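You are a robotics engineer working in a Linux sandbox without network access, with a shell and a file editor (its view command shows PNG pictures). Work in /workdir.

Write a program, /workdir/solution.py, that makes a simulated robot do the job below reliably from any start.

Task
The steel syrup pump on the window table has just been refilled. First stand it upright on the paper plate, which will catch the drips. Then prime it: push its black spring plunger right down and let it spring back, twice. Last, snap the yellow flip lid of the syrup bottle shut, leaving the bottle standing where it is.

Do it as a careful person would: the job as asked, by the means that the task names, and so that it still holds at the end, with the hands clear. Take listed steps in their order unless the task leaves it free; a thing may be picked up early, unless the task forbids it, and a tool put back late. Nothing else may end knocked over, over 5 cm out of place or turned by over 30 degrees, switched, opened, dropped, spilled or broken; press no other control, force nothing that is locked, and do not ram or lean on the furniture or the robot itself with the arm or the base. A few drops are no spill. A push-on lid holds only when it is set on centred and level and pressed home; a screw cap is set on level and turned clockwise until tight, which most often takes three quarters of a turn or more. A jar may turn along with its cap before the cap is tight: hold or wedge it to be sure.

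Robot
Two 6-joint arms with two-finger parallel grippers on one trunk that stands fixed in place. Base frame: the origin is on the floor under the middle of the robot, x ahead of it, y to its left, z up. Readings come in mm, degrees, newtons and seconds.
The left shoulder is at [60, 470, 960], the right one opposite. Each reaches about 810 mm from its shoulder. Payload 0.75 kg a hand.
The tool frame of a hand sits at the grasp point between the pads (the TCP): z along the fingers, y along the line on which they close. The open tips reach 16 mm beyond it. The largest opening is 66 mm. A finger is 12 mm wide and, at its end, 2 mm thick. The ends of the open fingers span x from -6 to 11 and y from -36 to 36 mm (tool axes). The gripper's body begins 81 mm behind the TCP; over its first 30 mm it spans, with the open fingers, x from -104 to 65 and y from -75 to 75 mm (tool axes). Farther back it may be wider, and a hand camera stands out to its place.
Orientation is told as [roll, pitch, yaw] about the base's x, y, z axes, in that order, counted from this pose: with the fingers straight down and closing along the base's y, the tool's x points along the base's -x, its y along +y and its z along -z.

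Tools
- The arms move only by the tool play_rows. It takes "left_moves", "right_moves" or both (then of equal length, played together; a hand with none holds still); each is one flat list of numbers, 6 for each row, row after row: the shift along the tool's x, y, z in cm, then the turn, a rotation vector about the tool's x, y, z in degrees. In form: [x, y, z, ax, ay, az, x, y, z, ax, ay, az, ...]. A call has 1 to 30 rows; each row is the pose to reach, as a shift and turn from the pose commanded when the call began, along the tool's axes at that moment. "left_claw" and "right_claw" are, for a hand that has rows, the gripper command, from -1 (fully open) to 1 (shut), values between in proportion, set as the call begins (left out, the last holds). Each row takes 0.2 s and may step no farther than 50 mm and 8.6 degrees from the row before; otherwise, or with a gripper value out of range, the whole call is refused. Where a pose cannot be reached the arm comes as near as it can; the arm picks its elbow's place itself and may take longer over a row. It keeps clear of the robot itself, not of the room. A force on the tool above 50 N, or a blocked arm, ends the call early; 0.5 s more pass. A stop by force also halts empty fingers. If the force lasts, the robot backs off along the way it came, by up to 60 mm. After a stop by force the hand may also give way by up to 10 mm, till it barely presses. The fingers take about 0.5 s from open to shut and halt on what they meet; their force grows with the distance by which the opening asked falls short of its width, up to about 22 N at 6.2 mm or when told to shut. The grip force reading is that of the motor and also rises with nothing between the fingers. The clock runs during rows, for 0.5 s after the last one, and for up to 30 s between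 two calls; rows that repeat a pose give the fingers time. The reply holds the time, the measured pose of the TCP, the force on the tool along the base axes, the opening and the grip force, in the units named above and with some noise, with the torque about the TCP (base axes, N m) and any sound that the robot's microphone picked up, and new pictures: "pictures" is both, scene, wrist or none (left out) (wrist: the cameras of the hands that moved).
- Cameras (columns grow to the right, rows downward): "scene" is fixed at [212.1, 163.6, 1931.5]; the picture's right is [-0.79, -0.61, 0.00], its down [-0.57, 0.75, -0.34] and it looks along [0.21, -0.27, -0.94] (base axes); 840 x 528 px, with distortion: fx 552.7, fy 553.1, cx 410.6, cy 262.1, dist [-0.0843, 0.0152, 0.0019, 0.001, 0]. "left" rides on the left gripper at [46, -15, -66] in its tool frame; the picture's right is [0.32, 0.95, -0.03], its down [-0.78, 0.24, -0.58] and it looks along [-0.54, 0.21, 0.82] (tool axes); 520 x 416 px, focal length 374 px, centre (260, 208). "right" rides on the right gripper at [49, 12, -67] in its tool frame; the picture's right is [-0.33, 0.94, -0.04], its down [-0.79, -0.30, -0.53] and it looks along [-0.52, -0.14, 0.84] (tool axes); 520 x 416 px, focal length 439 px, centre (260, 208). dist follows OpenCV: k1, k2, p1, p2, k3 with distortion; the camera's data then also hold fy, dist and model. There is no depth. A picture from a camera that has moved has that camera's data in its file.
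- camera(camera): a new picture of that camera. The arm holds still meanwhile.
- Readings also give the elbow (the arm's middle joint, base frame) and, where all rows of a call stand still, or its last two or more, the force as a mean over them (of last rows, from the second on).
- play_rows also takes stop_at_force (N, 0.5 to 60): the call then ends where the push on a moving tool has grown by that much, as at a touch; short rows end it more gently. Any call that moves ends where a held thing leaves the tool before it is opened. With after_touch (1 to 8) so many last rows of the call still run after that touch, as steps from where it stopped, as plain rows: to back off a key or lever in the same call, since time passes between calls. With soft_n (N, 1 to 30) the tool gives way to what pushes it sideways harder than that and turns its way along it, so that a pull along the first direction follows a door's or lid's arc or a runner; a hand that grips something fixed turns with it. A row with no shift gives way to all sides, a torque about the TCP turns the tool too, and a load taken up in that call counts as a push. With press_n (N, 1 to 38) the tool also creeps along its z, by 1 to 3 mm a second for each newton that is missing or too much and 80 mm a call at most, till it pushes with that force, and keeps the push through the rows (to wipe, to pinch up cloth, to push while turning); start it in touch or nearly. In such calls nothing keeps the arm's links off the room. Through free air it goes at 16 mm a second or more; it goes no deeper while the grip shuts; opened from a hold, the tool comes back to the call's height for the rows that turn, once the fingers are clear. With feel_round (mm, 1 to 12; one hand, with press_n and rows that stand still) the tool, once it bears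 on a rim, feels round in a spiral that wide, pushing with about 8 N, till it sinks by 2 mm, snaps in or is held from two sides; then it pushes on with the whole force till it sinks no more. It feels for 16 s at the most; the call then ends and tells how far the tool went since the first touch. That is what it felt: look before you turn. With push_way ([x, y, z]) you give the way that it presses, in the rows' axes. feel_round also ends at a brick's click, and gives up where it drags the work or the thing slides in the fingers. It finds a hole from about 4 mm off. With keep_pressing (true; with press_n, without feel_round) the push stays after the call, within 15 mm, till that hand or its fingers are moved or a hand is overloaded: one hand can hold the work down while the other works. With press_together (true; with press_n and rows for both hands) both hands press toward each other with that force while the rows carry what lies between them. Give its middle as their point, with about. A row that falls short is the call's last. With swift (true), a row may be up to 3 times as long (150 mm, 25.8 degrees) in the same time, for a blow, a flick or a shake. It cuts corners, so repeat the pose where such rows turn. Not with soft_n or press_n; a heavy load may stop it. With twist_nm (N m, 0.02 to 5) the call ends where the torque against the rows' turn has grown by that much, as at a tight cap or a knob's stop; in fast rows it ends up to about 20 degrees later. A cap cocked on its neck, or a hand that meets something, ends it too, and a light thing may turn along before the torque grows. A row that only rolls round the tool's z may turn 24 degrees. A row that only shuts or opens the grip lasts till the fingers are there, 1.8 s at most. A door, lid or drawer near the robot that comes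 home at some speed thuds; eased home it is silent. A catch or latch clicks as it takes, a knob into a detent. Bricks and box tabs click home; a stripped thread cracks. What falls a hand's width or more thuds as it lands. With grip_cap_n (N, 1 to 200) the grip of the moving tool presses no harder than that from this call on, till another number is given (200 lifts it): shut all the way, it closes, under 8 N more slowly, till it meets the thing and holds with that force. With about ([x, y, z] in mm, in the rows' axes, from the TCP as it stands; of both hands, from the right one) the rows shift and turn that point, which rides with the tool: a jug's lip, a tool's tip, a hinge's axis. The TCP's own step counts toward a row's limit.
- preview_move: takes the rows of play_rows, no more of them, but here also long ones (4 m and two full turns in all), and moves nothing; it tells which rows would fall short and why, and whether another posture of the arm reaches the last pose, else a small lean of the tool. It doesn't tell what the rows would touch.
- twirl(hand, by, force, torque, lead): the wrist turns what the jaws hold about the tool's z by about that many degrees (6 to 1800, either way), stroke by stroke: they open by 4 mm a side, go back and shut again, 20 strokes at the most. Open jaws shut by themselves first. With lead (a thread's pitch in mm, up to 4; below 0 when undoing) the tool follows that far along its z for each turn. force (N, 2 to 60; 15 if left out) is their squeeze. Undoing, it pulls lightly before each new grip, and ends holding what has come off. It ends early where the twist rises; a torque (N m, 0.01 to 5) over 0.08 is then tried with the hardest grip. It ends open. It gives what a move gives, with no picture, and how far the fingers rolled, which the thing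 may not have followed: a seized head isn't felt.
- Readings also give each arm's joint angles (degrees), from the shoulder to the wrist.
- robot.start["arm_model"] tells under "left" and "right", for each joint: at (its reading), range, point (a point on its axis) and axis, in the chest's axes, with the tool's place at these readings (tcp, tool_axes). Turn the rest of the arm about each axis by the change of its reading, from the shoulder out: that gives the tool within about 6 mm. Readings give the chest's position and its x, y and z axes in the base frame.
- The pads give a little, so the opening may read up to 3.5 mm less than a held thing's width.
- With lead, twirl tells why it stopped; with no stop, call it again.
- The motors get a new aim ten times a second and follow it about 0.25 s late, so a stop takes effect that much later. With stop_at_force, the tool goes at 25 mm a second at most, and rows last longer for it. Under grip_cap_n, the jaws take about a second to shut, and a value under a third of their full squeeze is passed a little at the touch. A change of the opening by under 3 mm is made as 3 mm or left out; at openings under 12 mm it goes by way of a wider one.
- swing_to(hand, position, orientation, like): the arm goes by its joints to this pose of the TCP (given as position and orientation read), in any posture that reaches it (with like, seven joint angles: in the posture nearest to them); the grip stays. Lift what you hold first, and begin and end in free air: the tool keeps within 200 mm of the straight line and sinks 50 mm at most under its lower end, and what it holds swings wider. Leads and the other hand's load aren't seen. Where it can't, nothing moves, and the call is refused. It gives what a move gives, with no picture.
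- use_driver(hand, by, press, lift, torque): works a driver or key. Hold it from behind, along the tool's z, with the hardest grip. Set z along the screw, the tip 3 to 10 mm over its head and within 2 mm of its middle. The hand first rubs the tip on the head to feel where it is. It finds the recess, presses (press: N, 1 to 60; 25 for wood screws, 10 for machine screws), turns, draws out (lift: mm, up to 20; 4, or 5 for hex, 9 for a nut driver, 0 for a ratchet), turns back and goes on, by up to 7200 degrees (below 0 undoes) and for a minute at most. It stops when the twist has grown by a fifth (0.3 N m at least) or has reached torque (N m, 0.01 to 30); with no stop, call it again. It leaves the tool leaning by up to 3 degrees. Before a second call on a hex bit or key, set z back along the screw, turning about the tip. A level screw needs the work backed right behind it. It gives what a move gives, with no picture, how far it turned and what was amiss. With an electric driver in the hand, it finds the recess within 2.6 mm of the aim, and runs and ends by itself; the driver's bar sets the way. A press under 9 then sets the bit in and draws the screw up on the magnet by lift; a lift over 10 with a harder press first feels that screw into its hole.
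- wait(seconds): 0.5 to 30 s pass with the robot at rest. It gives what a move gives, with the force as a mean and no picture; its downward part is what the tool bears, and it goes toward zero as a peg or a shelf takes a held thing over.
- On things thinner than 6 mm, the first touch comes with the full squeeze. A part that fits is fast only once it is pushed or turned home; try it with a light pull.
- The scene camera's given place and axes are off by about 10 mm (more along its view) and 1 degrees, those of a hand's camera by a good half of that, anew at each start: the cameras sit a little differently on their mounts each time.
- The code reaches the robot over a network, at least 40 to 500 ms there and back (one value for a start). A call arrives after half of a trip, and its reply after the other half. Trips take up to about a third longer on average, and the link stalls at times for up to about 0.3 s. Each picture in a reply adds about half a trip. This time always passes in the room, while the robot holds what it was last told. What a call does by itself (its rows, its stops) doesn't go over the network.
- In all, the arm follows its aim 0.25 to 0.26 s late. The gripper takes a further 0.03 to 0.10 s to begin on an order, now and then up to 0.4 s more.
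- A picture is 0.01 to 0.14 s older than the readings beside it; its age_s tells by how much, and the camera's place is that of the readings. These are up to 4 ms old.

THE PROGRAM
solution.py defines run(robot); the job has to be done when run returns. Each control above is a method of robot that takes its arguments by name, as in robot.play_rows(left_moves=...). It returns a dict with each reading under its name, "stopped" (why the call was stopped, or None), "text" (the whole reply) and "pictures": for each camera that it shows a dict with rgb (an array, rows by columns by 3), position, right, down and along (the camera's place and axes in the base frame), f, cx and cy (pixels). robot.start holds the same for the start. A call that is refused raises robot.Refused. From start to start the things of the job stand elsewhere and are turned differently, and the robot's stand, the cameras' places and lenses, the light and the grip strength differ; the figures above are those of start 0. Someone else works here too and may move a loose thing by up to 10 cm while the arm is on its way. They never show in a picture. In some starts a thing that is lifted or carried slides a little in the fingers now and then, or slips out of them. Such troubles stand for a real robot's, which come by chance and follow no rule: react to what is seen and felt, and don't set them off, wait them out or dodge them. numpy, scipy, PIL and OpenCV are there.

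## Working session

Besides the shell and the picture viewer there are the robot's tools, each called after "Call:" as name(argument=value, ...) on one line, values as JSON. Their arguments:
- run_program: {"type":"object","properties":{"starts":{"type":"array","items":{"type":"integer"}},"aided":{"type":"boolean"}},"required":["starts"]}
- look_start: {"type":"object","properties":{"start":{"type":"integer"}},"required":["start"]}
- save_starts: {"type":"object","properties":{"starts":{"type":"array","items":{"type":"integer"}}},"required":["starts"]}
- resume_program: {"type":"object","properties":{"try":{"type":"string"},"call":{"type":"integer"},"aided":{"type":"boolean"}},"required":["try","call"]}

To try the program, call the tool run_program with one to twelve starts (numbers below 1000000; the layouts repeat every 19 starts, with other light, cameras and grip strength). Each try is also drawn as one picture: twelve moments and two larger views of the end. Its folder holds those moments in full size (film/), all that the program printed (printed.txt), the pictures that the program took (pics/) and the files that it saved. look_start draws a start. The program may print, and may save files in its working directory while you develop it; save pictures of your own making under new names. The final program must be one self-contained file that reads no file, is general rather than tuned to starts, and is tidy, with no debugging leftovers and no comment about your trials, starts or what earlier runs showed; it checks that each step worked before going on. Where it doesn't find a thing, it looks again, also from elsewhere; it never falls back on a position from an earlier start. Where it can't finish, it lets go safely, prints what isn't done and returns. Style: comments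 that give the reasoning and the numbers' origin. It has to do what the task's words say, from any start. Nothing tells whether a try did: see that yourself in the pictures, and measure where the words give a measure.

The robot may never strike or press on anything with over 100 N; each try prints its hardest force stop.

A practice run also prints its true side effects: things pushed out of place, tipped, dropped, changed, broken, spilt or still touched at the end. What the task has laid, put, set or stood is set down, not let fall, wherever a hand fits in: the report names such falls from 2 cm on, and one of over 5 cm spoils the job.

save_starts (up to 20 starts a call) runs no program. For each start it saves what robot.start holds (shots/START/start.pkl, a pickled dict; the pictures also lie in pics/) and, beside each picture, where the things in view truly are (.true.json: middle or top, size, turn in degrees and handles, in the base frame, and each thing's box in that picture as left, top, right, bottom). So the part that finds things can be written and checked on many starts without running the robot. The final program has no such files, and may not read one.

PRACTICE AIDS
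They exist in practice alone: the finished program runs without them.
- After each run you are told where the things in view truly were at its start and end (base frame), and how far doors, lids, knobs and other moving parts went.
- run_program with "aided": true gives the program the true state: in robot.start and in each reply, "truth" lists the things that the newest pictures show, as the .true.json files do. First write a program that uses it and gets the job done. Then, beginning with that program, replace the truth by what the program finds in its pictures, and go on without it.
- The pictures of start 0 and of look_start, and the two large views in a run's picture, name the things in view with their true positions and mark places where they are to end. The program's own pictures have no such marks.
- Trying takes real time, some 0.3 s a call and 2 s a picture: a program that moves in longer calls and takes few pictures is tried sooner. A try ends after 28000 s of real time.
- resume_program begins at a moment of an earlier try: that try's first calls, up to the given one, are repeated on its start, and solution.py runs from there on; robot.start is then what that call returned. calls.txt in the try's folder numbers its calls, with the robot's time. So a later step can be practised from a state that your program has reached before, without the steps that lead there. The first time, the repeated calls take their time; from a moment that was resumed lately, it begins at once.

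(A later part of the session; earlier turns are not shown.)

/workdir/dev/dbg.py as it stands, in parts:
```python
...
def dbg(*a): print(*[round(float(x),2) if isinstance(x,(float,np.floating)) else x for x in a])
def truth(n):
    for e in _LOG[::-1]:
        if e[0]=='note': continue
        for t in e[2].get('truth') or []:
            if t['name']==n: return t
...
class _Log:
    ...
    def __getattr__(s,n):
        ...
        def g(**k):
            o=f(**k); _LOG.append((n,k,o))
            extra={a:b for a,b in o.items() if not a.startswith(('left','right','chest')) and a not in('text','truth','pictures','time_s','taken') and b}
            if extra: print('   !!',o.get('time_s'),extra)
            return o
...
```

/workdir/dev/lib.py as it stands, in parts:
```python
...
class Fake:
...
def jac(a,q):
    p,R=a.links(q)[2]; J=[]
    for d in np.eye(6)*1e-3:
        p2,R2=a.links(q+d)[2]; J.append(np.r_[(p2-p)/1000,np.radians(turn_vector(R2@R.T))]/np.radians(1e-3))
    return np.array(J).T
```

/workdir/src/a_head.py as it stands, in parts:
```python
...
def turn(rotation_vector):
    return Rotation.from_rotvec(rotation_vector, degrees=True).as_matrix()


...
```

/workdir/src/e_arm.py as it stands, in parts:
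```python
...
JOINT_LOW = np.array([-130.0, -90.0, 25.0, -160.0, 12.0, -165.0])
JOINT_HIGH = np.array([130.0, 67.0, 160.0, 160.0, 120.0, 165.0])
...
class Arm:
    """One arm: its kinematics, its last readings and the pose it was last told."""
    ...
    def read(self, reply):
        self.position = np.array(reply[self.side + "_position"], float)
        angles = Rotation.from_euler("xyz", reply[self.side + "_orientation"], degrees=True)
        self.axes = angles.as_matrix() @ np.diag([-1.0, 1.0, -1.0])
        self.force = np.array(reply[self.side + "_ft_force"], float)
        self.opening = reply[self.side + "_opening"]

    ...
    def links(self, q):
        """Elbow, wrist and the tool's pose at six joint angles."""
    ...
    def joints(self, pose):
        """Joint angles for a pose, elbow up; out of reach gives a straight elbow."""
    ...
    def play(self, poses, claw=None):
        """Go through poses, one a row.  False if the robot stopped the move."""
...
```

```bash
cd /workdir && cat dev/k1.py; cat dev/lib.py; python3 - <<'E'
import pickle,numpy as np
np.set_printoptions(precision=1,suppress=True,linewidth=220)
L=pickle.load(open('runs/008_start0/log.pkl','rb'))
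on=False
for n,k,o in L:
    if n!='play_rows' or 'right_moves' not in k: continue
    if 44<o['time_s']<90 or 112<o['time_s']<155:
        m=np.array(k['right_moves']).reshape(-1,6)
        t=[t for t in o.get('truth',[]) if t['name']=='maple syrup pump']
        print(o['time_s'],len(m),m[-1,:3]*10,'p',np.array(o['right_position']),np.array(o['right_orientation']),'q',np.array(o['right_joint angles'])[[0,1,3,4,5,6]],'F',np.array(o['right_ft_force']),o['right_moment'],(o['stopped'] or '')[11:18],(o['stopped'] or '')[35:44],t[0]['foot_top_z'][0] if t else '')
E
```

```text
exec(open('/workdir/dev/lib.py').read())
D=[]
for run_ in sys.argv[1:]:
    L=pickle.load(open(f'runs/{run_}/log.pkl','rb')); A={s:Arm(Fake(L[0][2]),s) for s in('left','right')}
    for i,(n,k,o) in enumerate(L):
        if n!='play_rows': continue
        for s,a in A.items():
            if s+'_moves' not in k: continue
            r=np.array(k[s+'_moves'][-6:]); a.aim=(a.aim[0]+a.aim[1]@r[:3]*10,a.aim[1]@turn(r[3:])); a.read(o)
            q=a.joints((a.position,a.axes)); tau=jac(a,q).T@np.r_[o[s+'_ft_force'],o[s+'_moment']]
            qr=np.delete(o[s+'_joint angles'],2)*([-1,1,1,-1,1,-1] if s=='left' else 1)
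            D.append((run_,s,o['time_s'],q-a.joints(a.aim),tau,q,qr-q))
sel=[d for d in D if not(d[0].startswith('007') and d[1]=='right' and d[2]>58)]
X=np.array([d[3] for d in sel]);T=np.array([d[4] for d in sel])
for j in range(6):
    c=np.polyfit(T[:,j],X[:,j],1); print(j,'deg/Nm',c,'res',np.std(X[:,j]-np.polyval(c,T[:,j])),'tau pct',np.percentile(T[:,j],[5,25,75,95]))
print(np.abs([d[6] for d in D]).max(0))
for d in D:
    if d[0].startswith('007') and (d[2]<80 or 200<d[2]<215 or d[2]>250): print(d[1][0],d[2],d[3],d[4])
import glob,pickle,os,json,sys
for _f in sorted(glob.glob('/workdir/src/*.py')): exec(compile(open(_f).read(),_f,'exec'))
np.set_printoptions(precision=2,suppress=True,linewidth=200)
class Fake:
    def __init__(s,start): s.start=start
def save(f,im): cv2.imwrite(f,np.ascontiguousarray(im[...,::-1]))
def tile(ims,cols):
    ims=list(ims)+[ims[0]*0]*(-len(ims)%cols)
    return np.vstack([np.hstack(ims[i:i+cols]) for i in range(0,len(ims),cols)])
def jac(a,q):
    p,R=a.links(q)[2]; J=[]
    for d in np.eye(6)*1e-3:
        p2,R2=a.links(q+d)[2]; J.append(np.r_[(p2-p)/1000,np.radians(turn_vector(R2@R.T))]/np.radians(1e-3))
    return np.array(J).T
44.8 3 [11.3 -1.3  0.3] p [ 528.2 -256.8  977.6] [  15.7   82.  -166. ] q [  39.1   17.7  120.4 -125.9   53.2  -35.3] F [  3.1  -2.4 -21.8] [-0.02, -0.48, -0.13]   772.0
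46.0 2 [ 6.3  1.2 -1. ] p [ 526.7 -255.2  977.8] [  13.4   81.3 -168. ] q [  39.3   17.3  120.4 -125.1   52.3  -35.9] F [  7.4   2.8 -25.3] [0.1, -0.58, -0.15]   772.0
47.9 6 [26.2  2.8 -1.2] p [ 528.5 -252.7  977.9] [  15.8   79.1 -165.5] q [  39.3   16.7  119.3 -122.5   49.7  -39.6] F [ 17.2  12.7 -44.3] [0.34, -0.78, -0.12]   772.0
49.0 6 [26.   5.3 -3. ] p [ 529.2 -254.6  977.9] [  12.    78.8 -169.8] q [  39.1   16.6  119.1 -121.6   49.4  -39.7] F [ 0.1  0.5 -0.4] [0.03, -0.35, 0.0] row 2 ( force on  772.0
50.9 6 [25.2  4.5 -6.3] p [ 527.6 -256.8  977.1] [   8.3   76.7 -173.7] q [  39.    15.5  119.1 -118.8   47.1  -41.8] F [  5.5   4.9 -19.6] [0.63, -0.87, -0.2]   772.0
52.9 6 [26.4  2.3 -4.9] p [ 526.  -257.7  979.2] [  16.4   73.5 -165.6] q [  38.9   14.2  118.4 -114.2   44.5  -49.1] F [  5.7   5.8 -32.9] [0.25, -0.71, -0.17]   771.0
54.6 9 [44.3  2.1 -6.8] p [ 528.7 -256.8  979.9] [  16.9   71.9 -165.5] q [  38.8   14.1  117.  -110.7   43.1  -53.1] F [1.6 2.3 0.7] [0.03, -0.07, 0.07] row 5 ( force on  770.0
57.1 9 [ 41.5   5.2 -14. ] p [ 523.3 -258.7  979.4] [  16.6   67.4 -166.1] q [  38.9   12.5  116.2 -102.2   40.4  -62. ] F [  4.8   5.3 -27.7] [0.27, -0.51, -0.26]   770.0
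59.9 9 [43.8  3.2 -9.1] p [ 528.7 -253.1  980. ] [  17.5   62.8 -165.7] q [ 38.8  13.1 111.8 -91.3  38.8 -74.3] F [-1.7  0.7 -3.8] [0.03, -0.15, -0.13] row 9 ( arm was b 768.0
62.5 9 [ 38.2  10.9 -19.6] p [ 525.3 -253.9  979.6] [  18.8   58.6 -164.7] q [ 38.8  12.5 110.2 -82.4  38.6 -84.5] F [  9.6   7.5 -30. ] [0.69, -0.08, 0.29]   768.0
64.7 13 [ 57.9  12.9 -25.6] p [ 526.1 -254.   979.9] [  19.1   55.6 -165.1] q [ 38.7  12.8 107.8 -75.1  39.5 -92.3] F [-1.4  0.3 -2.7] [0.15, -0.08, -0.08] row 8 ( arm was b 767.0
68.0 13 [ 53.2  15.8 -32.4] p [ 524.5 -253.7  985.5] [  21.5   49.5 -163.2] q [  38.6   12.9  103.5  -62.8   42.6 -107.5] F [ 10.8   8.3 -36.5] [0.48, -0.2, 0.37]   773.0
69.8 12 [ 49.4  15.  -28. ] p [ 524.7 -253.6  982.3] [  19.9   47.4 -165.7] q [  38.3   13.7  101.6  -58.4   44.  -110.7] F [-0.5  1.1 -8.4] [0.03, -0.06, -0.13] row 6 ( arm was b 769.0
73.2 13 [ 46.7  18.5 -36.3] p [ 527.5 -252.9 1002.6] [  21.5   43.2 -164.2] q [  37.9   13.7   95.6  -49.8   49.3 -122.8] F [  3.    3.8 -31.7] [0.51, -0.37, 0.26]   788.0
74.9 5 [ 15.1   9.9 -12.6] p [ 529.4 -256.9 1008.5] [  22.1   41.6 -163.8] q [  37.2   13.7   93.9  -47.3   51.1 -126.8] F [ 13.6  11.  -35.7] [0.52, -0.41, 0.22]   793.0
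76.5 4 [ 10.1   4.7 -11. ] p [ 525.9 -256.3  998.8] [  20.6   39.3 -166.1] q [  37.2   14.7   93.1  -44.7   52.6 -127.4] F [  0.2   1.2 -13. ] [0.14, -0.14, -0.11] row 4 ( arm was b 781.0
78.5 6 [ 17.    8.5 -16.7] p [ 525.6 -257.5 1004.8] [  21.4   37.4 -165.4] q [  37.    14.9   91.   -42.3   55.1 -131.2] F [ -9.1  -6.4 -24.6] [0.37, -0.42, 0.24]   785.0
80.0 4 [ 13.7   5.7 -12.4] p [ 527.8 -256.3 1018.7] [  21.5   36.8 -165.3] q [  36.9   14.9   88.   -40.7   57.7 -134.1] F [ -6.5  -3.5 -25.9] [0.39, -0.43, 0.19]   799.0
81.4 3 [-9.7 -2.4 10.9] p [ 527.9 -256.2 1014. ] [  21.1   37.3 -165.6] q [  36.9   14.9   89.1  -41.1   56.4 -133. ] F [  9.4   8.7 -13.3] [0.32, 0.31, -0.28]   795.0
82.8 3 [-6.8 -1.   7.5] p [ 528.9 -258.2 1008.7] [  20.9   37.8 -165.8] q [  36.6   14.9   90.3  -41.9   55.  -131.7] F [  7.4   5.9 -12. ] [0.28, 0.24, -0.3]   790.0
83.7 1 [-3.8 -1.5  2.6] p [ 528.8 -258.5 1005.9] [  20.8   38.  -165.9] q [  36.6   14.9   90.9  -42.4   54.4 -130.9] F [  4.6   4.8 -11.4] [0.3, 0.3, -0.29]   787.0
87.2 12 [-37.8 -19.9  42.1] p [ 535.4 -260.2  986.5] [  21.7   43.  -164.7] q [  36.5   15.3   96.4  -51.2   47.4 -121.1] F [-0.1 -0.1 11.6] [-0.01, 0.22, -0.27]   769.0
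89.9 4 [0. 0. 0.] p [ 536.7 -264.3  986.2] [  21.2   43.  -166. ] q [  36.1   15.4   96.4  -51.    47.6 -120.6] F [-1.1 -3.4  0.2] [0.3, -0.03, 0.08]   772.0
113.8 5 [18.9 -2.1 -6.1] p [ 494.2 -273.3  997.7] [   7.5   63.2 -172.8] q [ 38.1   3.4 121.  -92.2  34.5 -71.1] F [  3.1   0.9 -30.1] [-0.17, -0.13, -0.15]   775.0
115.3 4 [15.8  3.7 -4.9] p [ 496.1 -272.4  999.6] [   9.4   61.7 -170.8] q [ 37.9   3.4 119.5 -87.9  34.2 -76.6] F [ 11.4  11.1 -37.5] [-0.22, -0.15, -0.17]   777.0
116.8 2 [ 7.7  4.6 -3.9] p [ 495.9 -277.1  995.3] [   9.2   60.  -171.6] q [ 37.2   3.4 119.4 -84.9  33.6 -79.4] F [-1.5 -2.6 -1.6] [0.07, 0.09, 0.17] row 2 ( arm was b 773.0
119.2 8 [ 33.2   3.  -20. ] p [ 493.9 -277.5  994.8] [  11.7   55.6 -169.8] q [ 37.2   3.4 116.8 -73.6  34.8 -92. ] F [  4.3   0.1 -27.4] [0.22, -0.05, 0.37]   772.0
121.5 8 [ 34.7   2.6 -18.5] p [ 496.7 -272.5 1009.3] [  14.1   52.8 -167.7] q [  37.5    3.4  112.2  -63.7   37.8 -104.2] F [ 18.2  12.4 -38.6] [0.18, -0.12, 0.35]   786.0
122.8 6 [ 20.4   6.5 -13.6] p [ 494.3 -272.5  999.3] [  13.7   50.3 -168.6] q [  37.6    4.3  111.7  -60.5   38.7 -106.4] F [ -1.    1.  -11.8] [-0.24, -0.09, -0.01] row 4 ( arm was b 775.0
125.2 8 [ 26.7   9.7 -20.7] p [ 493.  -276.4  999.5] [  15.6   46.6 -167.1] q [  37.     4.5  109.7  -54.    41.1 -114.7] F [  2.    0.9 -30.1] [0.21, -0.24, 0.3]   774.0
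128.2 11 [ 43.2   8.9 -32.3] p [ 500.7 -272.  1034.2] [  16.9   44.5 -166.3] q [  36.9    4.5  101.7  -45.9   47.7 -125.9] F [ 17.6  11.6 -34.9] [0.27, -0.3, 0.25]   809.0
129.6 5 [ 11.2   7.9 -16.4] p [ 496.2 -272.1 1020.1] [  16.2   41.8 -167.7] q [  36.9    5.6  101.9  -43.8   48.8 -126.4] F [ -3.2  -1.8 -13.7] [0.18, -0.21, 0.19] row 3 ( arm was b 794.0
131.7 7 [ 21.   11.8 -24.6] p [ 494.4 -275.3 1027.4] [  17.7   38.5 -166.3] q [  36.5    5.7   99.   -39.9   52.8 -132.6] F [ -1.5  -0.3 -28.3] [0.28, -0.32, 0.22]   801.0
133.8 6 [ 18.    7.2 -18.5] p [ 496.7 -274.  1046.9] [  18.    37.7 -166.2] q [  36.5    5.7   94.8  -37.6   56.7 -136.4] F [  3.8   1.7 -29.6] [0.26, -0.34, 0.19]   821.0
135.8 6 [ 16.5   8.6 -20.3] p [ 497.2 -273.8 1067.7] [  18.5   36.7 -165.9] q [  36.4    5.8   90.6  -35.5   60.9 -140.3] F [ 10.2   7.1 -30. ] [0.26, -0.31, 0.17]   841.0
136.9 2 [ 2.2  4.4 -5.7] p [ 496.6 -275.4 1067.8] [  18.7   36.  -165.5] q [  36.2    5.8   90.3  -35.1   61.5 -141.2] F [ 14.7  11.8 -31. ] [0.27, -0.35, 0.2]   841.0
138.0 2 [ 2.8  2.8 -5.5] p [ 496.6 -276.3 1072. ] [  18.9   35.6 -165.4] q [  36.1    5.8   89.4  -34.6   62.5 -142.2] F [ 17.5  13.  -30.8] [0.28, -0.36, 0.15]   845.0
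139.6 4 [-13.2  -3.1  11.7] p [ 495.1 -276.8 1057. ] [  18.5   35.7 -165.9] q [  36.1    5.8   92.3  -35.3   60.1 -140. ] F [ 36.1  26.3 -17.2] [0.19, 0.41, -0.26]   830.0
141.8 5 [-15.3  -4.6  16.3] p [ 488.8 -276.2 1020.7] [  17.4   33.5 -167.4] q [  36.2    7.1   96.5  -35.2   57.3 -136.8] F [ -0.5   0.1 -10. ] [0.14, 0.41, -0.28]   794.0
143.1 3 [13.4  3.7 -5.3] p [ 492.5 -277.2 1026.9] [  17.9   33.2 -166.9] q [  35.8    7.5   94.8  -34.6   58.4 -138.5] F [-17.6 -11.6 -22.1] [0.25, -0.33, 0.19]   800.0
144.3 2 [ 6.7  1.4 -3.5] p [ 496.5 -276.7 1032.8] [  17.9   33.1 -166.9] q [  35.5    7.9   93.1  -34.    59.4 -139.7] F [-17.6 -12.9 -24.1] [0.24, -0.32, 0.16]   806.0
150.1 24 [-77.7 -35.1  81. ] p [ 502.5 -277.9  982.2] [  17.    41.4 -168. ] q [  36.1    8.8  105.1  -48.2   44.7 -120.6] F [-2.2 -6.5 30.8] [0.31, 0.3, -0.24]   772.0
151.9 4 [0. 0. 0.] p [ 499.2 -275.5  964.9] [  16.7   39.7 -168.2] q [  36.3   10.3  105.9  -47.8   44.1 -119.8] F [ 0.7 -3.3 18.7] [0.6, -0.04, -0.24]   773.0
153.7 5 [-29.7   5.7 -63.8] p [ 431.4 -272.8  963.2] [  19.2   35.3 -165.3] q [  43.1    3.1  114.6  -45.9   49.9 -118.8] F [11.7  9.6 -3.5] [0.21, -0.15, 0.29]   773.0
```

```bash
cd /workdir && cat > dev/k2.py <<'E'
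exec(open('/workdir/dev/lib.py').read())
np.set_printoptions(precision=1,suppress=True,linewidth=250)
run_,t0,t1=sys.argv[1],float(sys.argv[2]),float(sys.argv[3])
L=pickle.load(open(f'runs/{run_}/log.pkl','rb')); A={s:Arm(Fake(L[0][2]),s) for s in('left','right')}
qp=0
for i,(n,k,o) in enumerate(L):
    if n!='play_rows': continue
    for s,a in A.items():
        if s+'_moves' not in k: continue
        r=np.array(k[s+'_moves'][-6:]); a.aim=(a.aim[0]+a.aim[1]@r[:3]*10,a.aim[1]@turn(r[3:])); a.read(o)
        if o['stopped'] or k.get(s+'_claw')==-1: a.aim=a.position,a.axes
        q=a.joints((a.position,a.axes)); J=jac(a,q); tau=J.T@np.r_[o[s+'_ft_force'],o[s+'_moment']]
        t=[t for t in o.get('truth',[]) if t['name']=='maple syrup pump']
        if t0<o['time_s']<t1:
            c=(np.array(t[0]['centre'])-a.position)/1000
            lever=J.T@np.r_[0,0,-1,np.cross(c,[0,0,-1])]
            print(s[0],o['time_s'],'dq',(q-qp)[1:5],'err',(q-a.joints(a.aim))[1:],'tau',tau[1:],'lever cm',lever[1:5]*100,'W',(tau/lever)[1:5],t[0]['foot_top_z'][0],'STOP' if o['stopped'] else '')
        qp=q
E
python3 dev/k2.py 008_start0 40 152
```

```text
r 40.4 dq [ 0.2 -0.1 -0.4  0.6] err [-0.8  0.3 -0.4  0.7 -0.3] tau [-1.9  2.   1.   1.5 -0. ] lever cm [ 50.   33.7   7.3 -17.7] W [-3.7  6.  13.7 -8.7] 773.0 
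r 42.0 dq [-1.  -0.2  2.3 -1.9] err [ 1.2  0.3 -0.4  0.5  0.1] tau [ 4.8  2.3  1.1 -1.1  0.1] lever cm [ 49.9  34.    7.6 -17.3] W [ 9.7  6.9 14.1  6.4] 773.0 
r 43.5 dq [-1.8 -0.2  2.8 -1.9] err [ 2.1  0.8 -0.   0.3 -0.2] tau [ 8.4  5.2  1.6 -2.4  0. ] lever cm [ 49.6  34.5   8.2 -16.9] W [17.  15.  19.3 14.2] 772.0 
r 44.8 dq [-0.7 -1.   1.6 -1.6] err [ 2.7  0.7  0.3  0.  -0.1] tau [10.5  7.   2.  -2.8  0. ] lever cm [ 49.7  34.9   8.5 -16.4] W [21.1 20.2 24.1 17.2] 772.0 
r 46.0 dq [-0.5  0.   0.7 -1. ] err [ 3.2  0.7  0.5 -0.3  0.3] tau [12.2  6.5  1.6 -3.8  0.1] lever cm [ 49.6  35.    8.5 -16.2] W [24.6 18.6 19.1 23.2] 772.0 
r 47.9 dq [-0.5 -1.1  2.6 -2.5] err [6.3 0.8 0.4 0.2 1.4] tau [21.7  9.6  2.  -7.4  0.4] lever cm [ 49.6  35.2   8.7 -15.3] W [43.8 27.2 22.9 48.3] 772.0 
r 49.0 dq [-0.1 -0.2  0.9 -0.4] err [0. 0. 0. 0. 0.] tau [-0.1 -0.2 -0.2  0.2  0. ] lever cm [ 49.5  35.3   8.7 -15.1] W [-0.2 -0.7 -1.9 -1. ] 772.0 STOP
r 50.9 dq [-1.1 -0.   2.7 -2.3] err [ 2.9  0.4 -0.5  0.1  2.9] tau [ 8.8  4.1  1.2 -2.7  0.7] lever cm [ 49.4  35.7   8.8 -14.5] W [17.8 11.5 13.7 18.8] 772.0 
r 52.9 dq [-1.4 -0.7  4.7 -2.6] err [ 5.   1.2  0.1 -0.2  1.6] tau [15.8  9.2  2.3 -4.6  0.3] lever cm [ 48.7  35.6   9.2 -13.2] W [32.4 25.9 24.8 34.9] 771.0 
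r 54.6 dq [-0.  -1.4  3.4 -1.3] err [0. 0. 0. 0. 0.] tau [-0.4 -1.  -0.4 -0.2  0. ] lever cm [ 48.7  35.6   9.3 -12.2] W [-0.8 -2.9 -4.2  1.8] 770.0 STOP
r 57.1 dq [-1.7 -0.8  8.5 -2.8] err [ 3.7  1.8  0.  -0.5  2.4] tau [13.2  7.9  2.2 -3.3  0.4] lever cm [ 48.1  35.9   9.7 -10.2] W [27.5 21.9 22.8 32.1] 770.0 
r 59.9 dq [ 0.6 -4.3 11.1 -1.6] err [0. 0. 0. 0. 0.] tau [ 1.8  1.5  0.5 -0.3  0.1] lever cm [48.2 35.7 10.  -7.2] W [3.6 4.3 4.7 4.1] 768.0 STOP
r 62.5 dq [-0.6 -1.7  9.  -0.2] err [ 4.4  1.  -0.3 -0.2  2. ] tau [14.7  7.6  2.6 -3.4  0.5] lever cm [48.  35.7 10.4 -5.2] W [30.6 21.2 24.7 66.6] 768.0 
r 64.7 dq [ 0.3 -2.3  7.1  0.8] err [0. 0. 0. 0. 0.] tau [ 1.2  1.1  0.5 -0.1  0.2] lever cm [47.9 35.4 10.6 -3.6] W [2.4 3.1 4.5 3.8] 767.0 STOP
r 68.0 dq [ 0.1 -4.4 12.4  3.3] err [ 5.4  1.7  0.2 -0.3  1.2] tau [18.1  9.7  3.3 -2.6  0.2] lever cm [48.6 36.1 11.6 -0.9] W [ 37.2  26.9  28.1 304.7] 773.0 
r 69.8 dq [ 0.8 -1.8  4.4  1.4] err [0. 0. 0. 0. 0.] tau [ 4.1  3.   1.  -0.   0.1] lever cm [48.7 35.8 11.4 -0. ] W [  8.5   8.3   8.9 130.8] 769.0 STOP
r 73.2 dq [ 0.  -5.9  8.6  5.2] err [ 4.   1.   0.2 -0.6  0.5] tau [15.5 10.1  3.5 -0.6  0.3] lever cm [48.7 35.8 11.9  1.6] W [ 31.9  28.3  29.1 -37.5] 788.0 
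r 74.9 dq [ 0.  -1.8  2.5  1.8] err [ 5.4  1.4  0.3 -0.8  0.6] tau [18.2  8.7  3.4 -2.5  0.3] lever cm [48.5 35.7 12.   2. ] W [  37.4   24.4   28.5 -125.7] 793.0 
r 76.5 dq [ 1.  -0.8  2.7  1.5] err [0. 0. 0. 0. 0.] tau [6.3 4.4 1.5 0.1 0.2] lever cm [49.  35.6 11.3  2.5] W [12.9 12.2 13.3  5.6] 781.0 STOP
r 78.5 dq [ 0.2 -2.1  2.2  2.5] err [ 1.4  1.2 -0.1 -0.5  0.4] tau [11.2 11.   3.   2.3  0.1] lever cm [48.6 35.2 11.1  2.5] W [23.1 31.2 26.6 91. ] 785.0 
r 80.0 dq [ 0.  -3.   1.8  2.5] err [ 1.9  1.3  0.1 -0.5  0.4] tau [12.  10.5  3.1  1.8  0.2] lever cm [48.8 35.3 11.3  2.9] W [24.6 29.8 27.4 59.8] 799.0 
r 81.4 dq [ 0.   1.  -0.6 -1.2] err [ 1.5 -0.1  0.6  0.5 -0.3] tau [ 7.4  2.1  1.7 -1.7  0.3] lever cm [49.  35.5 11.1  3. ] W [ 15.2   6.   15.6 -57.1] 795.0 
r 82.8 dq [-0.   1.2 -0.8 -1.4] err [ 1.3 -0.5  0.7  0.6 -0.4] tau [ 6.5  2.3  1.5 -1.1  0.4] lever cm [49.1 35.6 11.1  2.9] W [ 13.3   6.5  13.2 -37.6] 790.0 
r 83.7 dq [ 0.   0.6 -0.4 -0.6] err [ 1.2 -0.7  0.7  0.6 -0.6] tau [ 6.1  2.8  1.6 -0.7  0.3] lever cm [49.1 35.6 11.1  2.9] W [ 12.4   7.7  14.6 -23.2] 787.0 
r 87.2 dq [ 0.5  5.5 -8.8 -7. ] err [-2.5 -1.1 -2.   0.3 -0.5] tau [-5.7 -4.1 -1.   0.   0.1] lever cm [49.2 35.6 10.8  1.5] W [-11.6 -11.5  -9.4   1.5] 769.0 
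r 89.9 dq [ 0.  -0.1  0.2  0.2] err [0. 0. 0. 0. 0.] tau [-0.4  0.4  0.1  0.5  0.2] lever cm [48.5 34.8 11.   1. ] W [-0.8  1.3  0.8 47.3] 772.0 
r 91.7 dq [-6.3 13.6 -6.6  0. ] err [ 0.2 -0.4 -0.8 -0.8  0.1] tau [-5.7 -8.1 -2.2 -1.9  0.4] lever cm [44.5 33.9 12.7 -1.9] W [-12.9 -24.  -17.7 101.1] 770.0 
r 97.1 dq [-14.7  17.8 -34.3  -5. ] err [ 2.1  0.7 -0.6 -0.8  0. ] tau [ 1.3 -3.1 -0.9 -1.5  0. ] lever cm [ 44.   40.9  15.6 -10.3] W [ 3.  -7.7 -5.6 14.9] 773.0 
r 98.9 dq [  4.8   5.4 -14.    0.2] err [ 0.4  0.5 -0.9 -1.   0.3] tau [-2.4 -2.7 -0.7  0.3  0. ] lever cm [ 44.4  38.8  12.9 -15.8] W [-5.3 -6.9 -5.5 -2.1] 773.0 
r 99.9 dq [-0.   0.2 -0.4 -1. ] err [ 1.6  0.8 -1.5 -0.6  0.9] tau [ 1.4 -1.  -0.4 -1.   0. ] lever cm [ 44.8  39.2  12.  -15.4] W [ 3.1 -2.5 -3.7  6.2] 773.0 
r 100.8 dq [-0.8 -0.1  2.4 -0.6] err [ 1.9  1.5 -1.4 -1.   0.6] tau [ 4.3  3.4  0.8 -1.2 -0.1] lever cm [ 44.8  39.7  12.2 -14.6] W [9.7 8.5 6.6 8. ] 773.0 
r 101.8 dq [-0.3 -1.3  2.  -0. ] err [ 2.1  1.5 -1.5 -0.9  0.8] tau [ 3.8  3.2  0.8 -0.6 -0. ] lever cm [ 44.8  39.8  12.6 -13.8] W [8.4 8.1 6.6 4.6] 773.0 
r 102.7 dq [-0.  -0.4  0.8  0. ] err [ 2.2  1.2 -1.1 -1.   0.5] tau [ 4.4  3.3  0.9 -0.9 -0. ] lever cm [ 44.7  39.7  12.8 -13.6] W [9.8 8.4 6.7 6.7] 773.0 
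r 104.2 dq [ 7.1 -5.  -9.2 -3.1] err [ 0.5  1.5 -1.2 -0.4  0.7] tau [-0.9  2.8  0.9  0.9  0.1] lever cm [ 46.   37.4   9.2 -12.9] W [-2.   7.5  9.5 -7.2] 773.0 
r 105.4 dq [ 0.1 -2.2  2.1 -1.9] err [ 1.7  1.1 -1.4 -0.5  0.9] tau [ 2.   3.4  0.7 -0.2 -0.1] lever cm [ 46.3  37.6   8.7 -11.4] W [4.3 9.  8.2 1.7] 773.0 
r 106.4 dq [-0.4 -0.1  1.8 -0.6] err [ 2.7  0.8 -1.2 -0.7  0.5] tau [ 4.2  3.1  0.6 -0.9 -0. ] lever cm [ 46.3  37.8   8.7 -10.9] W [9.  8.1 7.2 8.6] 773.0 
r 107.3 dq [-1.   0.   1.3 -0.3] err [ 2.6  0.9 -1.3 -0.9  0.5] tau [ 4.   2.8  0.6 -0.8 -0. ] lever cm [ 46.3  38.3   8.8 -10.5] W [8.6 7.3 6.5 7.5] 773.0 
r 108.2 dq [-0.1 -0.   0.1  0.1] err [ 2.5  0.9 -1.4 -0.9  0.6] tau [ 3.9  1.8  0.3 -1.  -0.1] lever cm [ 46.3  38.4   8.8 -10.5] W [8.4 4.6 3.1 9.7] 773.0 
r 110.3 dq [-0.2  0.   0.5  0. ] err [ 2.3  1.  -0.9 -0.9  0.7] tau [ 0.  -0.1 -0.  -0.  -0. ] lever cm [ 46.4  38.5   8.7 -10.3] W [ 0.  -0.2 -0.3  0.3] 773.0 
r 112.0 dq [-0.2 -1.2  5.8 -0.5] err [ 3.9  1.9 -0.9 -1.   1.7] tau [ 7.4  5.1  1.3 -1.   0.1] lever cm [46.3 38.6  8.9 -8.7] W [15.9 13.2 14.3 11.7] 773.0 
r 113.8 dq [-0.1 -2.1  6.6 -0.6] err [ 5.4  2.3  0.1 -1.5  0.8] tau [14.  10.9  2.5 -1.9 -0.1] lever cm [46.5 38.8  9.2 -6.8] W [30.2 28.  27.4 27.9] 775.0 
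r 115.3 dq [ 0.  -1.4  4.3 -0.4] err [ 7.   2.4  0.2 -1.3  0.7] tau [18.1 10.5  2.4 -3.6 -0.1] lever cm [46.6 38.9  9.2 -5.4] W [38.8 27.1 26.6 67. ] 777.0 
r 116.8 dq [ 0.  -0.2  3.2 -0.4] err [0. 0. 0. 0. 0.] tau [ 0.7  1.4  0.3  0.2 -0. ] lever cm [46.6 38.9  9.1 -4.5] W [ 1.4  3.5  3.3 -4.4] 773.0 STOP
r 119.2 dq [ 0.  -2.6 11.2  1.2] err [ 3.8  1.2  0.4 -0.4  0.6] tau [12.6  9.5  2.3 -0.9 -0. ] lever cm [46.5 38.8  9.3 -1.5] W [27.1 24.4 24.3 61.2] 772.0 
r 121.5 dq [ 0.  -4.6  9.7  3. ] err [ 6.3  1.7  0.5 -0.1  0.6] tau [18.9  9.4  2.6 -2.9 -0.1] lever cm [46.6 38.8  9.9  1. ] W [  40.6   24.2   26.5 -300.1] 786.0 
r 122.8 dq [ 0.9 -0.5  3.4  0.8] err [0. 0. 0. 0. 0.] tau [ 5.5  4.6  1.   0.2 -0.2] lever cm [46.3 38.1  9.7  1.4] W [12.  12.2 10.6 10.5] 775.0 STOP
r 125.2 dq [ 0.2 -2.   6.4  2.5] err [ 3.1  1.5 -0.2 -0.5  0.8] tau [13.7 10.6  2.7  0.1 -0. ] lever cm [46.  37.7  9.7  2.6] W [29.8 28.  27.7  4.9] 774.0 
r 128.2 dq [ 0.  -7.9  8.   6.6] err [ 5.5  1.5 -0.2 -0.4  1. ] tau [17.6  8.5  2.8 -2.2  0.1] lever cm [46.8 38.5 10.5  4.6] W [ 37.6  22.1  26.4 -47.5] 809.0 
r 129.6 dq [1.  0.1 2.2 1.1] err [0. 0. 0. 0. 0.] tau [5.9 5.8 1.5 0.9 0. ] lever cm [46.4 37.6 10.   4.3] W [12.7 15.3 14.8 20.5] 794.0 STOP
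r 131.7 dq [ 0.2 -2.8  3.9  4. ] err [ 2.5  0.9  0.5 -0.2 -0.5] tau [12.6 10.5  2.9  1.1  0.1] lever cm [46.  37.1 10.2  4.5] W [27.5 28.3 28.2 24.8] 801.0 
r 133.8 dq [ 0.  -4.1  2.3  3.9] err [ 3.4  0.9  0.4 -0.  -0.2] tau [13.8  9.9  2.7  0.5  0.1] lever cm [46.3 37.4 10.5  5. ] W [29.7 26.6 26.   9.8] 821.0 
r 135.8 dq [ 0.  -4.3  2.   4.3] err [ 4.3  0.6  0.5  0.4 -0.2] tau [15.   8.7  2.8 -0.9  0.1] lever cm [46.3 37.4 10.6  5.5] W [ 32.4  23.2  26.9 -16.5] 841.0 
r 136.9 dq [-0.  -0.2  0.6  0.5] err [ 5.   0.8  0.6  0.1 -0.4] tau [16.1  7.8  3.  -2.1  0.1] lever cm [46.1 37.2 10.6  5.4] W [ 34.9  21.   28.4 -39.7] 841.0 
r 138.0 dq [ 0.  -1.   0.4  1.1] err [ 5.5  0.5  0.7  0.3 -0.6] tau [16.4  7.2  2.9 -2.6  0.1] lever cm [46.1 37.2 10.7  5.5] W [ 35.5  19.5  27.3 -48. ] 845.0 
r 139.6 dq [ 0.   2.8 -0.8 -2.4] err [ 5.8 -0.4  1.1  0.7 -0.8] tau [12.6 -2.   1.5 -6.9  0.2] lever cm [46.1 37.2 10.5  5.2] W [  27.2   -5.5   14.4 -132.1] 830.0 
r 141.8 dq [ 1.4  4.3  0.1 -2.9] err [ 6.8 -0.1  2.8  1.3 -0.5] tau [4.8 4.  1.4 0.8 0.2] lever cm [45.6 36.   9.8  4.2] W [10.6 11.  14.4 19.3] 794.0 
r 143.1 dq [ 0.3 -1.7  0.5  1.2] err [6.5 1.5 2.  0.7 0.4] tau [ 8.4 12.4  2.6  4.4  0.1] lever cm [45.9 36.1 10.   4.4] W [ 18.3  34.2  26.3 102.1] 800.0 
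r 144.3 dq [ 0.5 -1.8  0.6  1. ] err [6.7 1.5 2.  0.7 0.3] tau [ 9.3 13.2  2.6  4.8  0.1] lever cm [46.3 36.2 10.   4.5] W [ 20.   36.3  26.1 106.4] 806.0 
r 150.1 dq [  0.9  12.1 -14.1 -14.8] err [ 1.6 -1.8  0.1  0.9 -0.4] tau [-14.6  -9.7  -2.6   0.5   0.3] lever cm [46.3 35.8  9.4  2.5] W [-31.5 -27.2 -27.6  21.1] 772.0 
r 151.9 dq [ 1.5  0.7  0.4 -0.6] err [0. 0. 0. 0. 0.] tau [-9.2 -6.7 -1.4 -0.2  0.6] lever cm [45.9 34.7  9.6  1.7] W [-20.  -19.2 -14.8  -9.7] 773.0 
```

```bash
cd /workdir && cat > dev/k3.py <<'E'
exec(open('/workdir/dev/lib.py').read())
np.set_printoptions(precision=2,suppress=True,linewidth=250)
D=[]
for run_ in sys.argv[1:]:
    L=pickle.load(open(f'runs/{run_}/log.pkl','rb')); A={s:Arm(Fake(L[0][2]),s) for s in('left','right')}
    clean={'left':True,'right':True}; qp={'left':0,'right':0}
    for i,(n,k,o) in enumerate(L):
        if n!='play_rows': continue
        for s,a in A.items():
            if s+'_moves' not in k: continue
            r=np.array(k[s+'_moves'][-6:]); a.aim=(a.aim[0]+a.aim[1]@r[:3]*10,a.aim[1]@turn(r[3:])); a.read(o)
            if o['stopped'] or k.get(s+'_claw')==-1:
                a.aim=a.position,a.axes
            if o['stopped']: clean[s]=False
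            q=a.joints((a.position,a.axes)); J=jac(a,q)
            w=a.links(q)[1]; Jw=np.array([(a.links(q+d)[1]-w)/1000/np.radians(1e-3) for d in np.eye(6)*1e-3]).T
            F=np.array(o[s+'_ft_force']);M=np.array(o[s+'_moment'])
            if clean[s]: print(s[0],o['time_s'],'dq',q-qp[s],'err',q-a.joints(a.aim),'Jv',J[:3].T@F,'Jw',(Jw.T@F)[:3],'M',(J[3:].T@M)[3:])
            qp[s]=q
E
python3 dev/k3.py 008_start0 | cut -c1-230; python3 - <<'E'
import pickle
L=pickle.load(open('/workdir/runs/008_start0/log.pkl','rb'))
for n,k,o in L:
    if n=='play_rows' and o['time_s'] in (141.8,143.1,89.9,110.3,133.8): print(o['text'],'\n')
E
```

```text
l 1.3 dq [ -0.12 -19.09  90.19   0.21 109.3   -0.15] err [-0.12 -0.09  0.19  0.21  0.3  -0.15] Jv [0.17 0.21 1.63 0.13 0.81 0.  ] Jw [ 0.17 -0.6   0.82] M [-0.08  0.35  0.04]
r 8.0 dq [ 12.49 -11.36  82.08   0.23 110.26  12.67] err [-0.22  0.81 -0.21  0.22  0.2  -0.02] Jv [ 0.37 -0.17 -4.37  0.26 -2.7   0.  ] Jw [ 0.39  2.53 -1.67] M [-0.13  0.33  0.06]
r 10.9 dq [-13.09  -6.88   7.97   0.18  -1.07 -13.03] err [-0.6   0.76  0.05  0.41  0.19 -0.37] Jv [ 0.55 -0.12 -4.1   0.45 -2.34  0.  ] Jw [ 0.58  2.22 -1.77] M [-0.12  0.37  0.08]
r 13.1 dq [-0.46 -0.07  0.02  0.42 -0.04 -0.33] err [-1.06  0.7   0.06  0.83  0.15 -0.69] Jv [ 0.24 -0.29 -4.13  0.23 -2.24  0.  ] Jw [ 0.27  1.95 -1.89] M [-0.14  0.37  0.09]
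r 15.8 dq [0. 0. 0. 0. 0. 0.] err [0. 0. 0. 0. 0. 0.] Jv [-0.13  0.21  0.84 -0.11  0.35  0.  ] Jw [-0.13 -0.14  0.49] M [ 0.1   0.06 -0.06]
r 22.5 dq [ 22.13  -8.92  19.63 -48.69 -19.74 -14.88] err [ 0.31 -1.27 -0.15  0.14  0.28  0.64] Jv [-0.15 -1.31 -1.65 -0.84 -0.07  0.  ] Jw [-0.08 -1.25 -1.59] M [0.2  0.26 0.02]
r 29.2 dq [ 26.06   9.11  23.81 -58.87 -23.14 -19.2 ] err [ 0.18 -0.98 -0.08 -0.14  1.16  0.06] Jv [-0.34 -1.98 -2.03 -0.82  0.71  0.  ] Jw [-0.18 -1.43 -1.48] M [0.2  0.28 0.12]
r 32.1 dq [  4.36  16.34   4.44 -10.29  -4.15  -3.38] err [ 0.17 -1.11  0.4  -0.66  1.02 -0.22] Jv [ 0.3  -2.01 -0.58 -0.23  0.87  0.  ] Jw [ 0.63 -1.5  -0.07] M [0.14 0.23 0.08]
r 34.5 dq [ -6.77  16.95  -7.27 -10.19   0.59  10.93] err [ 0.26 -1.    0.37  0.13  0.17 -1.06] Jv [-0.94 -2.47  1.24  0.71  1.43  0.  ] Jw [ 0.41 -1.89  1.81] M [ 0.16 -0.37  0.08]
r 35.5 dq [-0.42  1.22 -0.1  -0.97  0.46  1.17] err [ 0.12 -1.06  0.55 -0.15  0.14 -0.89] Jv [-0.98 -2.68  1.04  0.67  1.52  0.  ] Jw [ 0.35 -2.01  1.71] M [ 0.12 -0.34 -0.  ]
r 37.0 dq [-5.59  3.38 -8.07 -3.45 -5.08 -1.48] err [ 0.16 -0.84  0.52  0.07  0.65 -0.45] Jv [-1.08 -2.25  1.57  0.77  1.27  0.  ] Jw [ 0.3  -1.76  2.05] M [0.15 0.35 0.09]
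r 38.0 dq [-0.15  1.24 -0.63 -0.55 -0.13  0.33] err [ 0.07 -0.92  0.44 -0.05  0.04 -0.83] Jv [-1.14 -2.58  1.23  0.7   1.38  0.  ] Jw [ 0.21 -1.98  1.83] M [ 0.1  -0.38  0.03]
r 40.4 dq [-0.5   0.16 -0.13 -0.39  0.62  0.52] err [-0.44 -0.76  0.31 -0.44  0.66 -0.31] Jv [-2.05 -1.62  2.27  1.17  1.22  0.  ] Jw [-0.28 -1.32  2.57] M [-0.17  0.31 -0.04]
r 42.0 dq [ 0.26 -1.   -0.19  2.34 -1.93 -2.77] err [-0.87  1.24  0.3  -0.38  0.49  0.12] Jv [-2.33  5.2   2.68  1.09 -1.51  0.  ] Jw [-1.91  3.67  1.16] M [-0.01  0.4   0.09]
r 43.5 dq [ 0.66 -1.78 -0.17  2.79 -1.89 -3.73] err [-0.83  2.06  0.79 -0.    0.32 -0.2 ] Jv [-1.65  8.69  5.43  1.62 -2.73  0.  ] Jw [-1.36  6.12  2.85] M [-0.04  0.33  0.04]
r 44.8 dq [ 0.1  -0.71 -0.96  1.63 -1.61 -2.13] err [-0.75  2.69  0.68  0.33  0.   -0.14] Jv [-1.78 10.87  7.4   2.16 -3.29  0.  ] Jw [-1.33  7.63  4.17] M [-0.12  0.47  0.01]
r 46.0 dq [ 0.19 -0.49  0.04  0.7  -0.95 -0.58] err [-0.45  3.24  0.74  0.48 -0.26  0.31] Jv [-0.28 12.71  7.01  1.71 -4.3   0.  ] Jw [-0.87  9.15  3.45] M [-0.08  0.55  0.14]
r 47.9 dq [ 0.02 -0.49 -1.14  2.64 -2.53 -3.68] err [0.03 6.3  0.81 0.4  0.17 1.43] Jv [ 2.21 22.54 10.42  2.06 -8.06  0.  ] Jw [-0.37 16.73  4.62] M [-0.07  0.65  0.38]
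time_s: 89.9
left_position: [300.5, 470.4, 1160.4]
left_orientation: [0.2, 0.3, 0.1]
left_ft_force: [0.8, -0.4, 1.2]
left_mean force: [0.82, 0.88, 0.83]
left_moment: [0.04, -0.01, -0.01]
left_opening: 66.1
left_grip_force: 0.1
left_joint angles: [0.1, -19.1, 0.0, 90.2, -0.2, 109.3, 0.0]
left_elbow: [18.0, 470.0, 1263.0]
right_position: [536.7, -264.3, 986.2]
right_orientation: [21.2, 43.0, -166.0]
right_ft_force: [-1.1, -3.4, 0.2]
right_mean force: [-2.19, -3.55, -0.75]
right_moment: [0.3, -0.03, 0.08]
right_opening: 66.1
right_grip_force: 0.1
right_joint angles: [36.1, 15.4, 0.0, 96.4, -51.0, 47.6, -120.6]
right_elbow: [171.0, -389.0, 1233.9]
right joints allow a turn about the tool's z of: [300.0, -50.0]
chest position: [0.1, 0.0, 959.9]
chest axes: [[1.0, 0.0, 0.0], [0.0, 1.0, 0.0001], [0.0, -0.0001, 1.0]]
stops so far: 6, the hardest at 50 N 

time_s: 110.3
left_position: [300.5, 470.4, 1160.4]
left_orientation: [0.2, 0.3, 0.1]
left_ft_force: [1.1, 0.1, 0.8]
left_mean force: [0.57, 0.48, 0.6]
left_moment: [0.06, -0.01, 0.03]
left_opening: 66.1
left_grip_force: 0.1
left_joint angles: [0.1, -19.1, 0.0, 90.2, -0.2, 109.3, 0.0]
left_elbow: [18.0, 470.0, 1263.0]
right_position: [495.3, -280.0, 994.1]
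right_orientation: [4.2, 67.3, -175.8]
right_ft_force: [0.8, -0.4, 0.3]
right_mean force: [1.96, 0.38, -1.99]
right_moment: [-0.01, 0.15, 0.1]
right_opening: 34.7
right_grip_force: 21.9
right_joint angles: [37.3, 3.7, 0.0, 124.2, -104.5, 35.7, -57.6]
right_elbow: [123.1, -422.0, 1254.9]
right joints allow a turn about the tool's z of: [230.0, -110.0]
chest position: [0.1, 0.0, 959.9]
chest axes: [[1.0, 0.0, 0.0], [0.0, 1.0, 0.0001], [0.0, -0.0001, 1.0]]
stops so far: 6, the hardest at 50 N 

time_s: 133.8
left_position: [300.5, 470.4, 1160.4]
left_orientation: [0.2, 0.3, 0.1]
left_ft_force: [1.0, 0.7, 0.5]
left_moment: [0.03, -0.02, 0.0]
left_opening: 66.1
left_grip_force: 0.0
left_joint angles: [0.1, -19.1, 0.0, 90.2, -0.2, 109.3, 0.0]
left_elbow: [18.0, 470.0, 1263.0]
right_position: [496.7, -274.0, 1046.9]
right_orientation: [18.0, 37.7, -166.2]
right_ft_force: [3.8, 1.7, -29.6]
right_moment: [0.26, -0.34, 0.19]
right_opening: 35.0
right_grip_force: 21.9
right_joint angles: [36.5, 5.7, 0.0, 94.8, -37.6, 56.7, -136.4]
right_elbow: [131.8, -417.1, 1253.0]
right joints allow a turn about the tool's z of: [310.0, -30.0]
chest position: [0.4, 0.0, 959.9]
chest axes: [[1.0, 0.0, -0.0003], [0.0, 1.0, 0.0002], [0.0003, -0.0002, 1.0]]
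stops so far: 9, the hardest at 50 N 

time_s: 141.8
left_position: [300.5, 470.4, 1160.4]
left_orientation: [0.2, 0.3, 0.1]
left_ft_force: [1.5, 0.7, 0.0]
left_moment: [0.03, -0.02, -0.03]
left_opening: 66.1
left_grip_force: 0.0
left_joint angles: [0.1, -19.1, 0.0, 90.2, -0.2, 109.3, 0.0]
left_elbow: [18.0, 470.0, 1263.0]
right_position: [488.8, -276.2, 1020.7]
right_orientation: [17.4, 33.5, -167.4]
right_ft_force: [-0.5, 0.1, -10.0]
right_moment: [0.14, 0.41, -0.28]
right_opening: 35.0
right_grip_force: 22.2
right_joint angles: [36.2, 7.1, 0.0, 96.5, -35.2, 57.3, -136.8]
right_elbow: [137.8, -413.0, 1249.8]
right joints allow a turn about the tool's z of: [310.0, -30.0]
chest position: [0.4, 0.0, 959.9]
chest axes: [[1.0, 0.0, -0.0003], [0.0, 1.0, 0.0002], [0.0003, -0.0002, 1.0]]
stops so far: 9, the hardest at 50 N 

time_s: 143.1
left_position: [300.5, 470.4, 1160.4]
left_orientation: [0.2, 0.3, 0.1]
left_ft_force: [0.5, 0.6, 0.3]
left_moment: [0.1, -0.01, 0.0]
left_opening: 66.1
left_grip_force: 0.0
left_joint angles: [0.1, -19.1, 0.0, 90.2, -0.2, 109.3, 0.0]
left_elbow: [18.0, 470.0, 1263.0]
right_position: [492.5, -277.2, 1026.9]
right_orientation: [17.9, 33.2, -166.9]
right_ft_force: [-17.6, -11.6, -22.1]
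right_moment: [0.25, -0.33, 0.19]
right_opening: 35.0
right_grip_force: 21.7
right_joint angles: [35.8, 7.5, 0.0, 94.8, -34.6, 58.4, -138.5]
right_elbow: [139.1, -413.0, 1250.0]
right joints allow a turn about the tool's z of: [310.0, -30.0]
chest position: [0.4, 0.0, 959.9]
chest axes: [[1.0, 0.0, -0.0003], [0.0, 1.0, 0.0002], [0.0003, -0.0002, 1.0]]
stops so far: 9, the hardest at 50 N 
```

```bash
cd /workdir && sed -i "s/a not in('text','truth','pictures','time_s','taken')/a not in('text','truth','pictures','time_s','taken','stops so far')/; s/print('   !!',o.get('time_s'),extra)/print('   !!',o.get('time_s'),str(extra)[:110])/" dev/dbg.py && cat > dev/ecommon.py <<'E'
def ok(q): return np.all(q>JOINT_LOW)&np.all(q<JOINT_HIGH)
def jgo(a,pose,lift=15):
    q0=a.joints(a.aim); q1=a.joints(pose); dbg('jgo',q1,ok(q1)); e=np.eye(6)[1]*lift; P=[]
    W=[q0,q0-e,q1-e,q1]
    for x,y in zip(W,W[1:]):
        n=int(np.abs((y-x)*[2.5,2.5,2,1,1,1]).sum()/8)+1
        P+=[a.links(x+(y-x)*(i+1)/n)[2] for i in range(n)]
    a.play(P)
def last(a): return [e[2] for e in _LOG if e[0] in('play_rows','wait')][-1]
def qnow(a): return a.joints((a.position,a.axes))
def jmove(a,q1,rate=1.0):
    q0=a.joints(a.aim); n=int(np.abs(q1-q0).max()/rate)+1
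    return a.play([a.links(q0+(q1-q0)*(i+1)/n)[2] for i in range(n)])
def jshow(a,tag,pump=False):
    o=last(a); s=''
    if pump:
        p=truth('maple syrup pump'); s=(a.opening,np.array(p['centre']),p['foot_top_z'][0],p['tilt'],truth('maple syrup pump head')['now'])
    dbg(tag,o['time_s'],'q',qnow(a),'e',qnow(a)-a.joints(a.aim),'F',a.force,np.array(o[a.side+'_moment'])*10,*s)
E
cat > dev/e5.py <<'E'
def run(r):
    a=Arm(r,'right')
    q=np.array([10,17,110,-100,45,-50.])
    jgo(a,a.links(q)[2],10); jshow(a,'at')
    for i in range(2): a.play([a.aim]*4); jshow(a,'still')
    a.read(r.wait(seconds=5)); jshow(a,'wait')
    for j in range(6):
        for d in(4,0):
            jmove(a,q+d*np.eye(6)[j]); jshow(a,'j%d %d'%(j,d))
    for c in(0.,1.,0.,-1.,-1.,1.):
        a.play([a.aim]*4,c); jshow(a,'claw%d'%c)
    for d in(4,0):
        jmove(a,q+d*np.ones(6)); jshow(a,'all %d'%d)
    for c in(-1.,):
        a.play([a.aim]*4,c); jshow(a,'claw%d'%c)
    for d in(4,0):
        jmove(a,q+d*np.ones(6)); jshow(a,'all %d'%d)
E
cat > dev/mk.sh <<'E'
cd /workdir; cat src/a_head.py src/b_view.py src/c_fingers.py src/e_arm.py dev/ecommon.py dev/$1.py dev/dbg.py > solution.py
E
sh dev/mk.sh e5
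```

```text
(no output)
```

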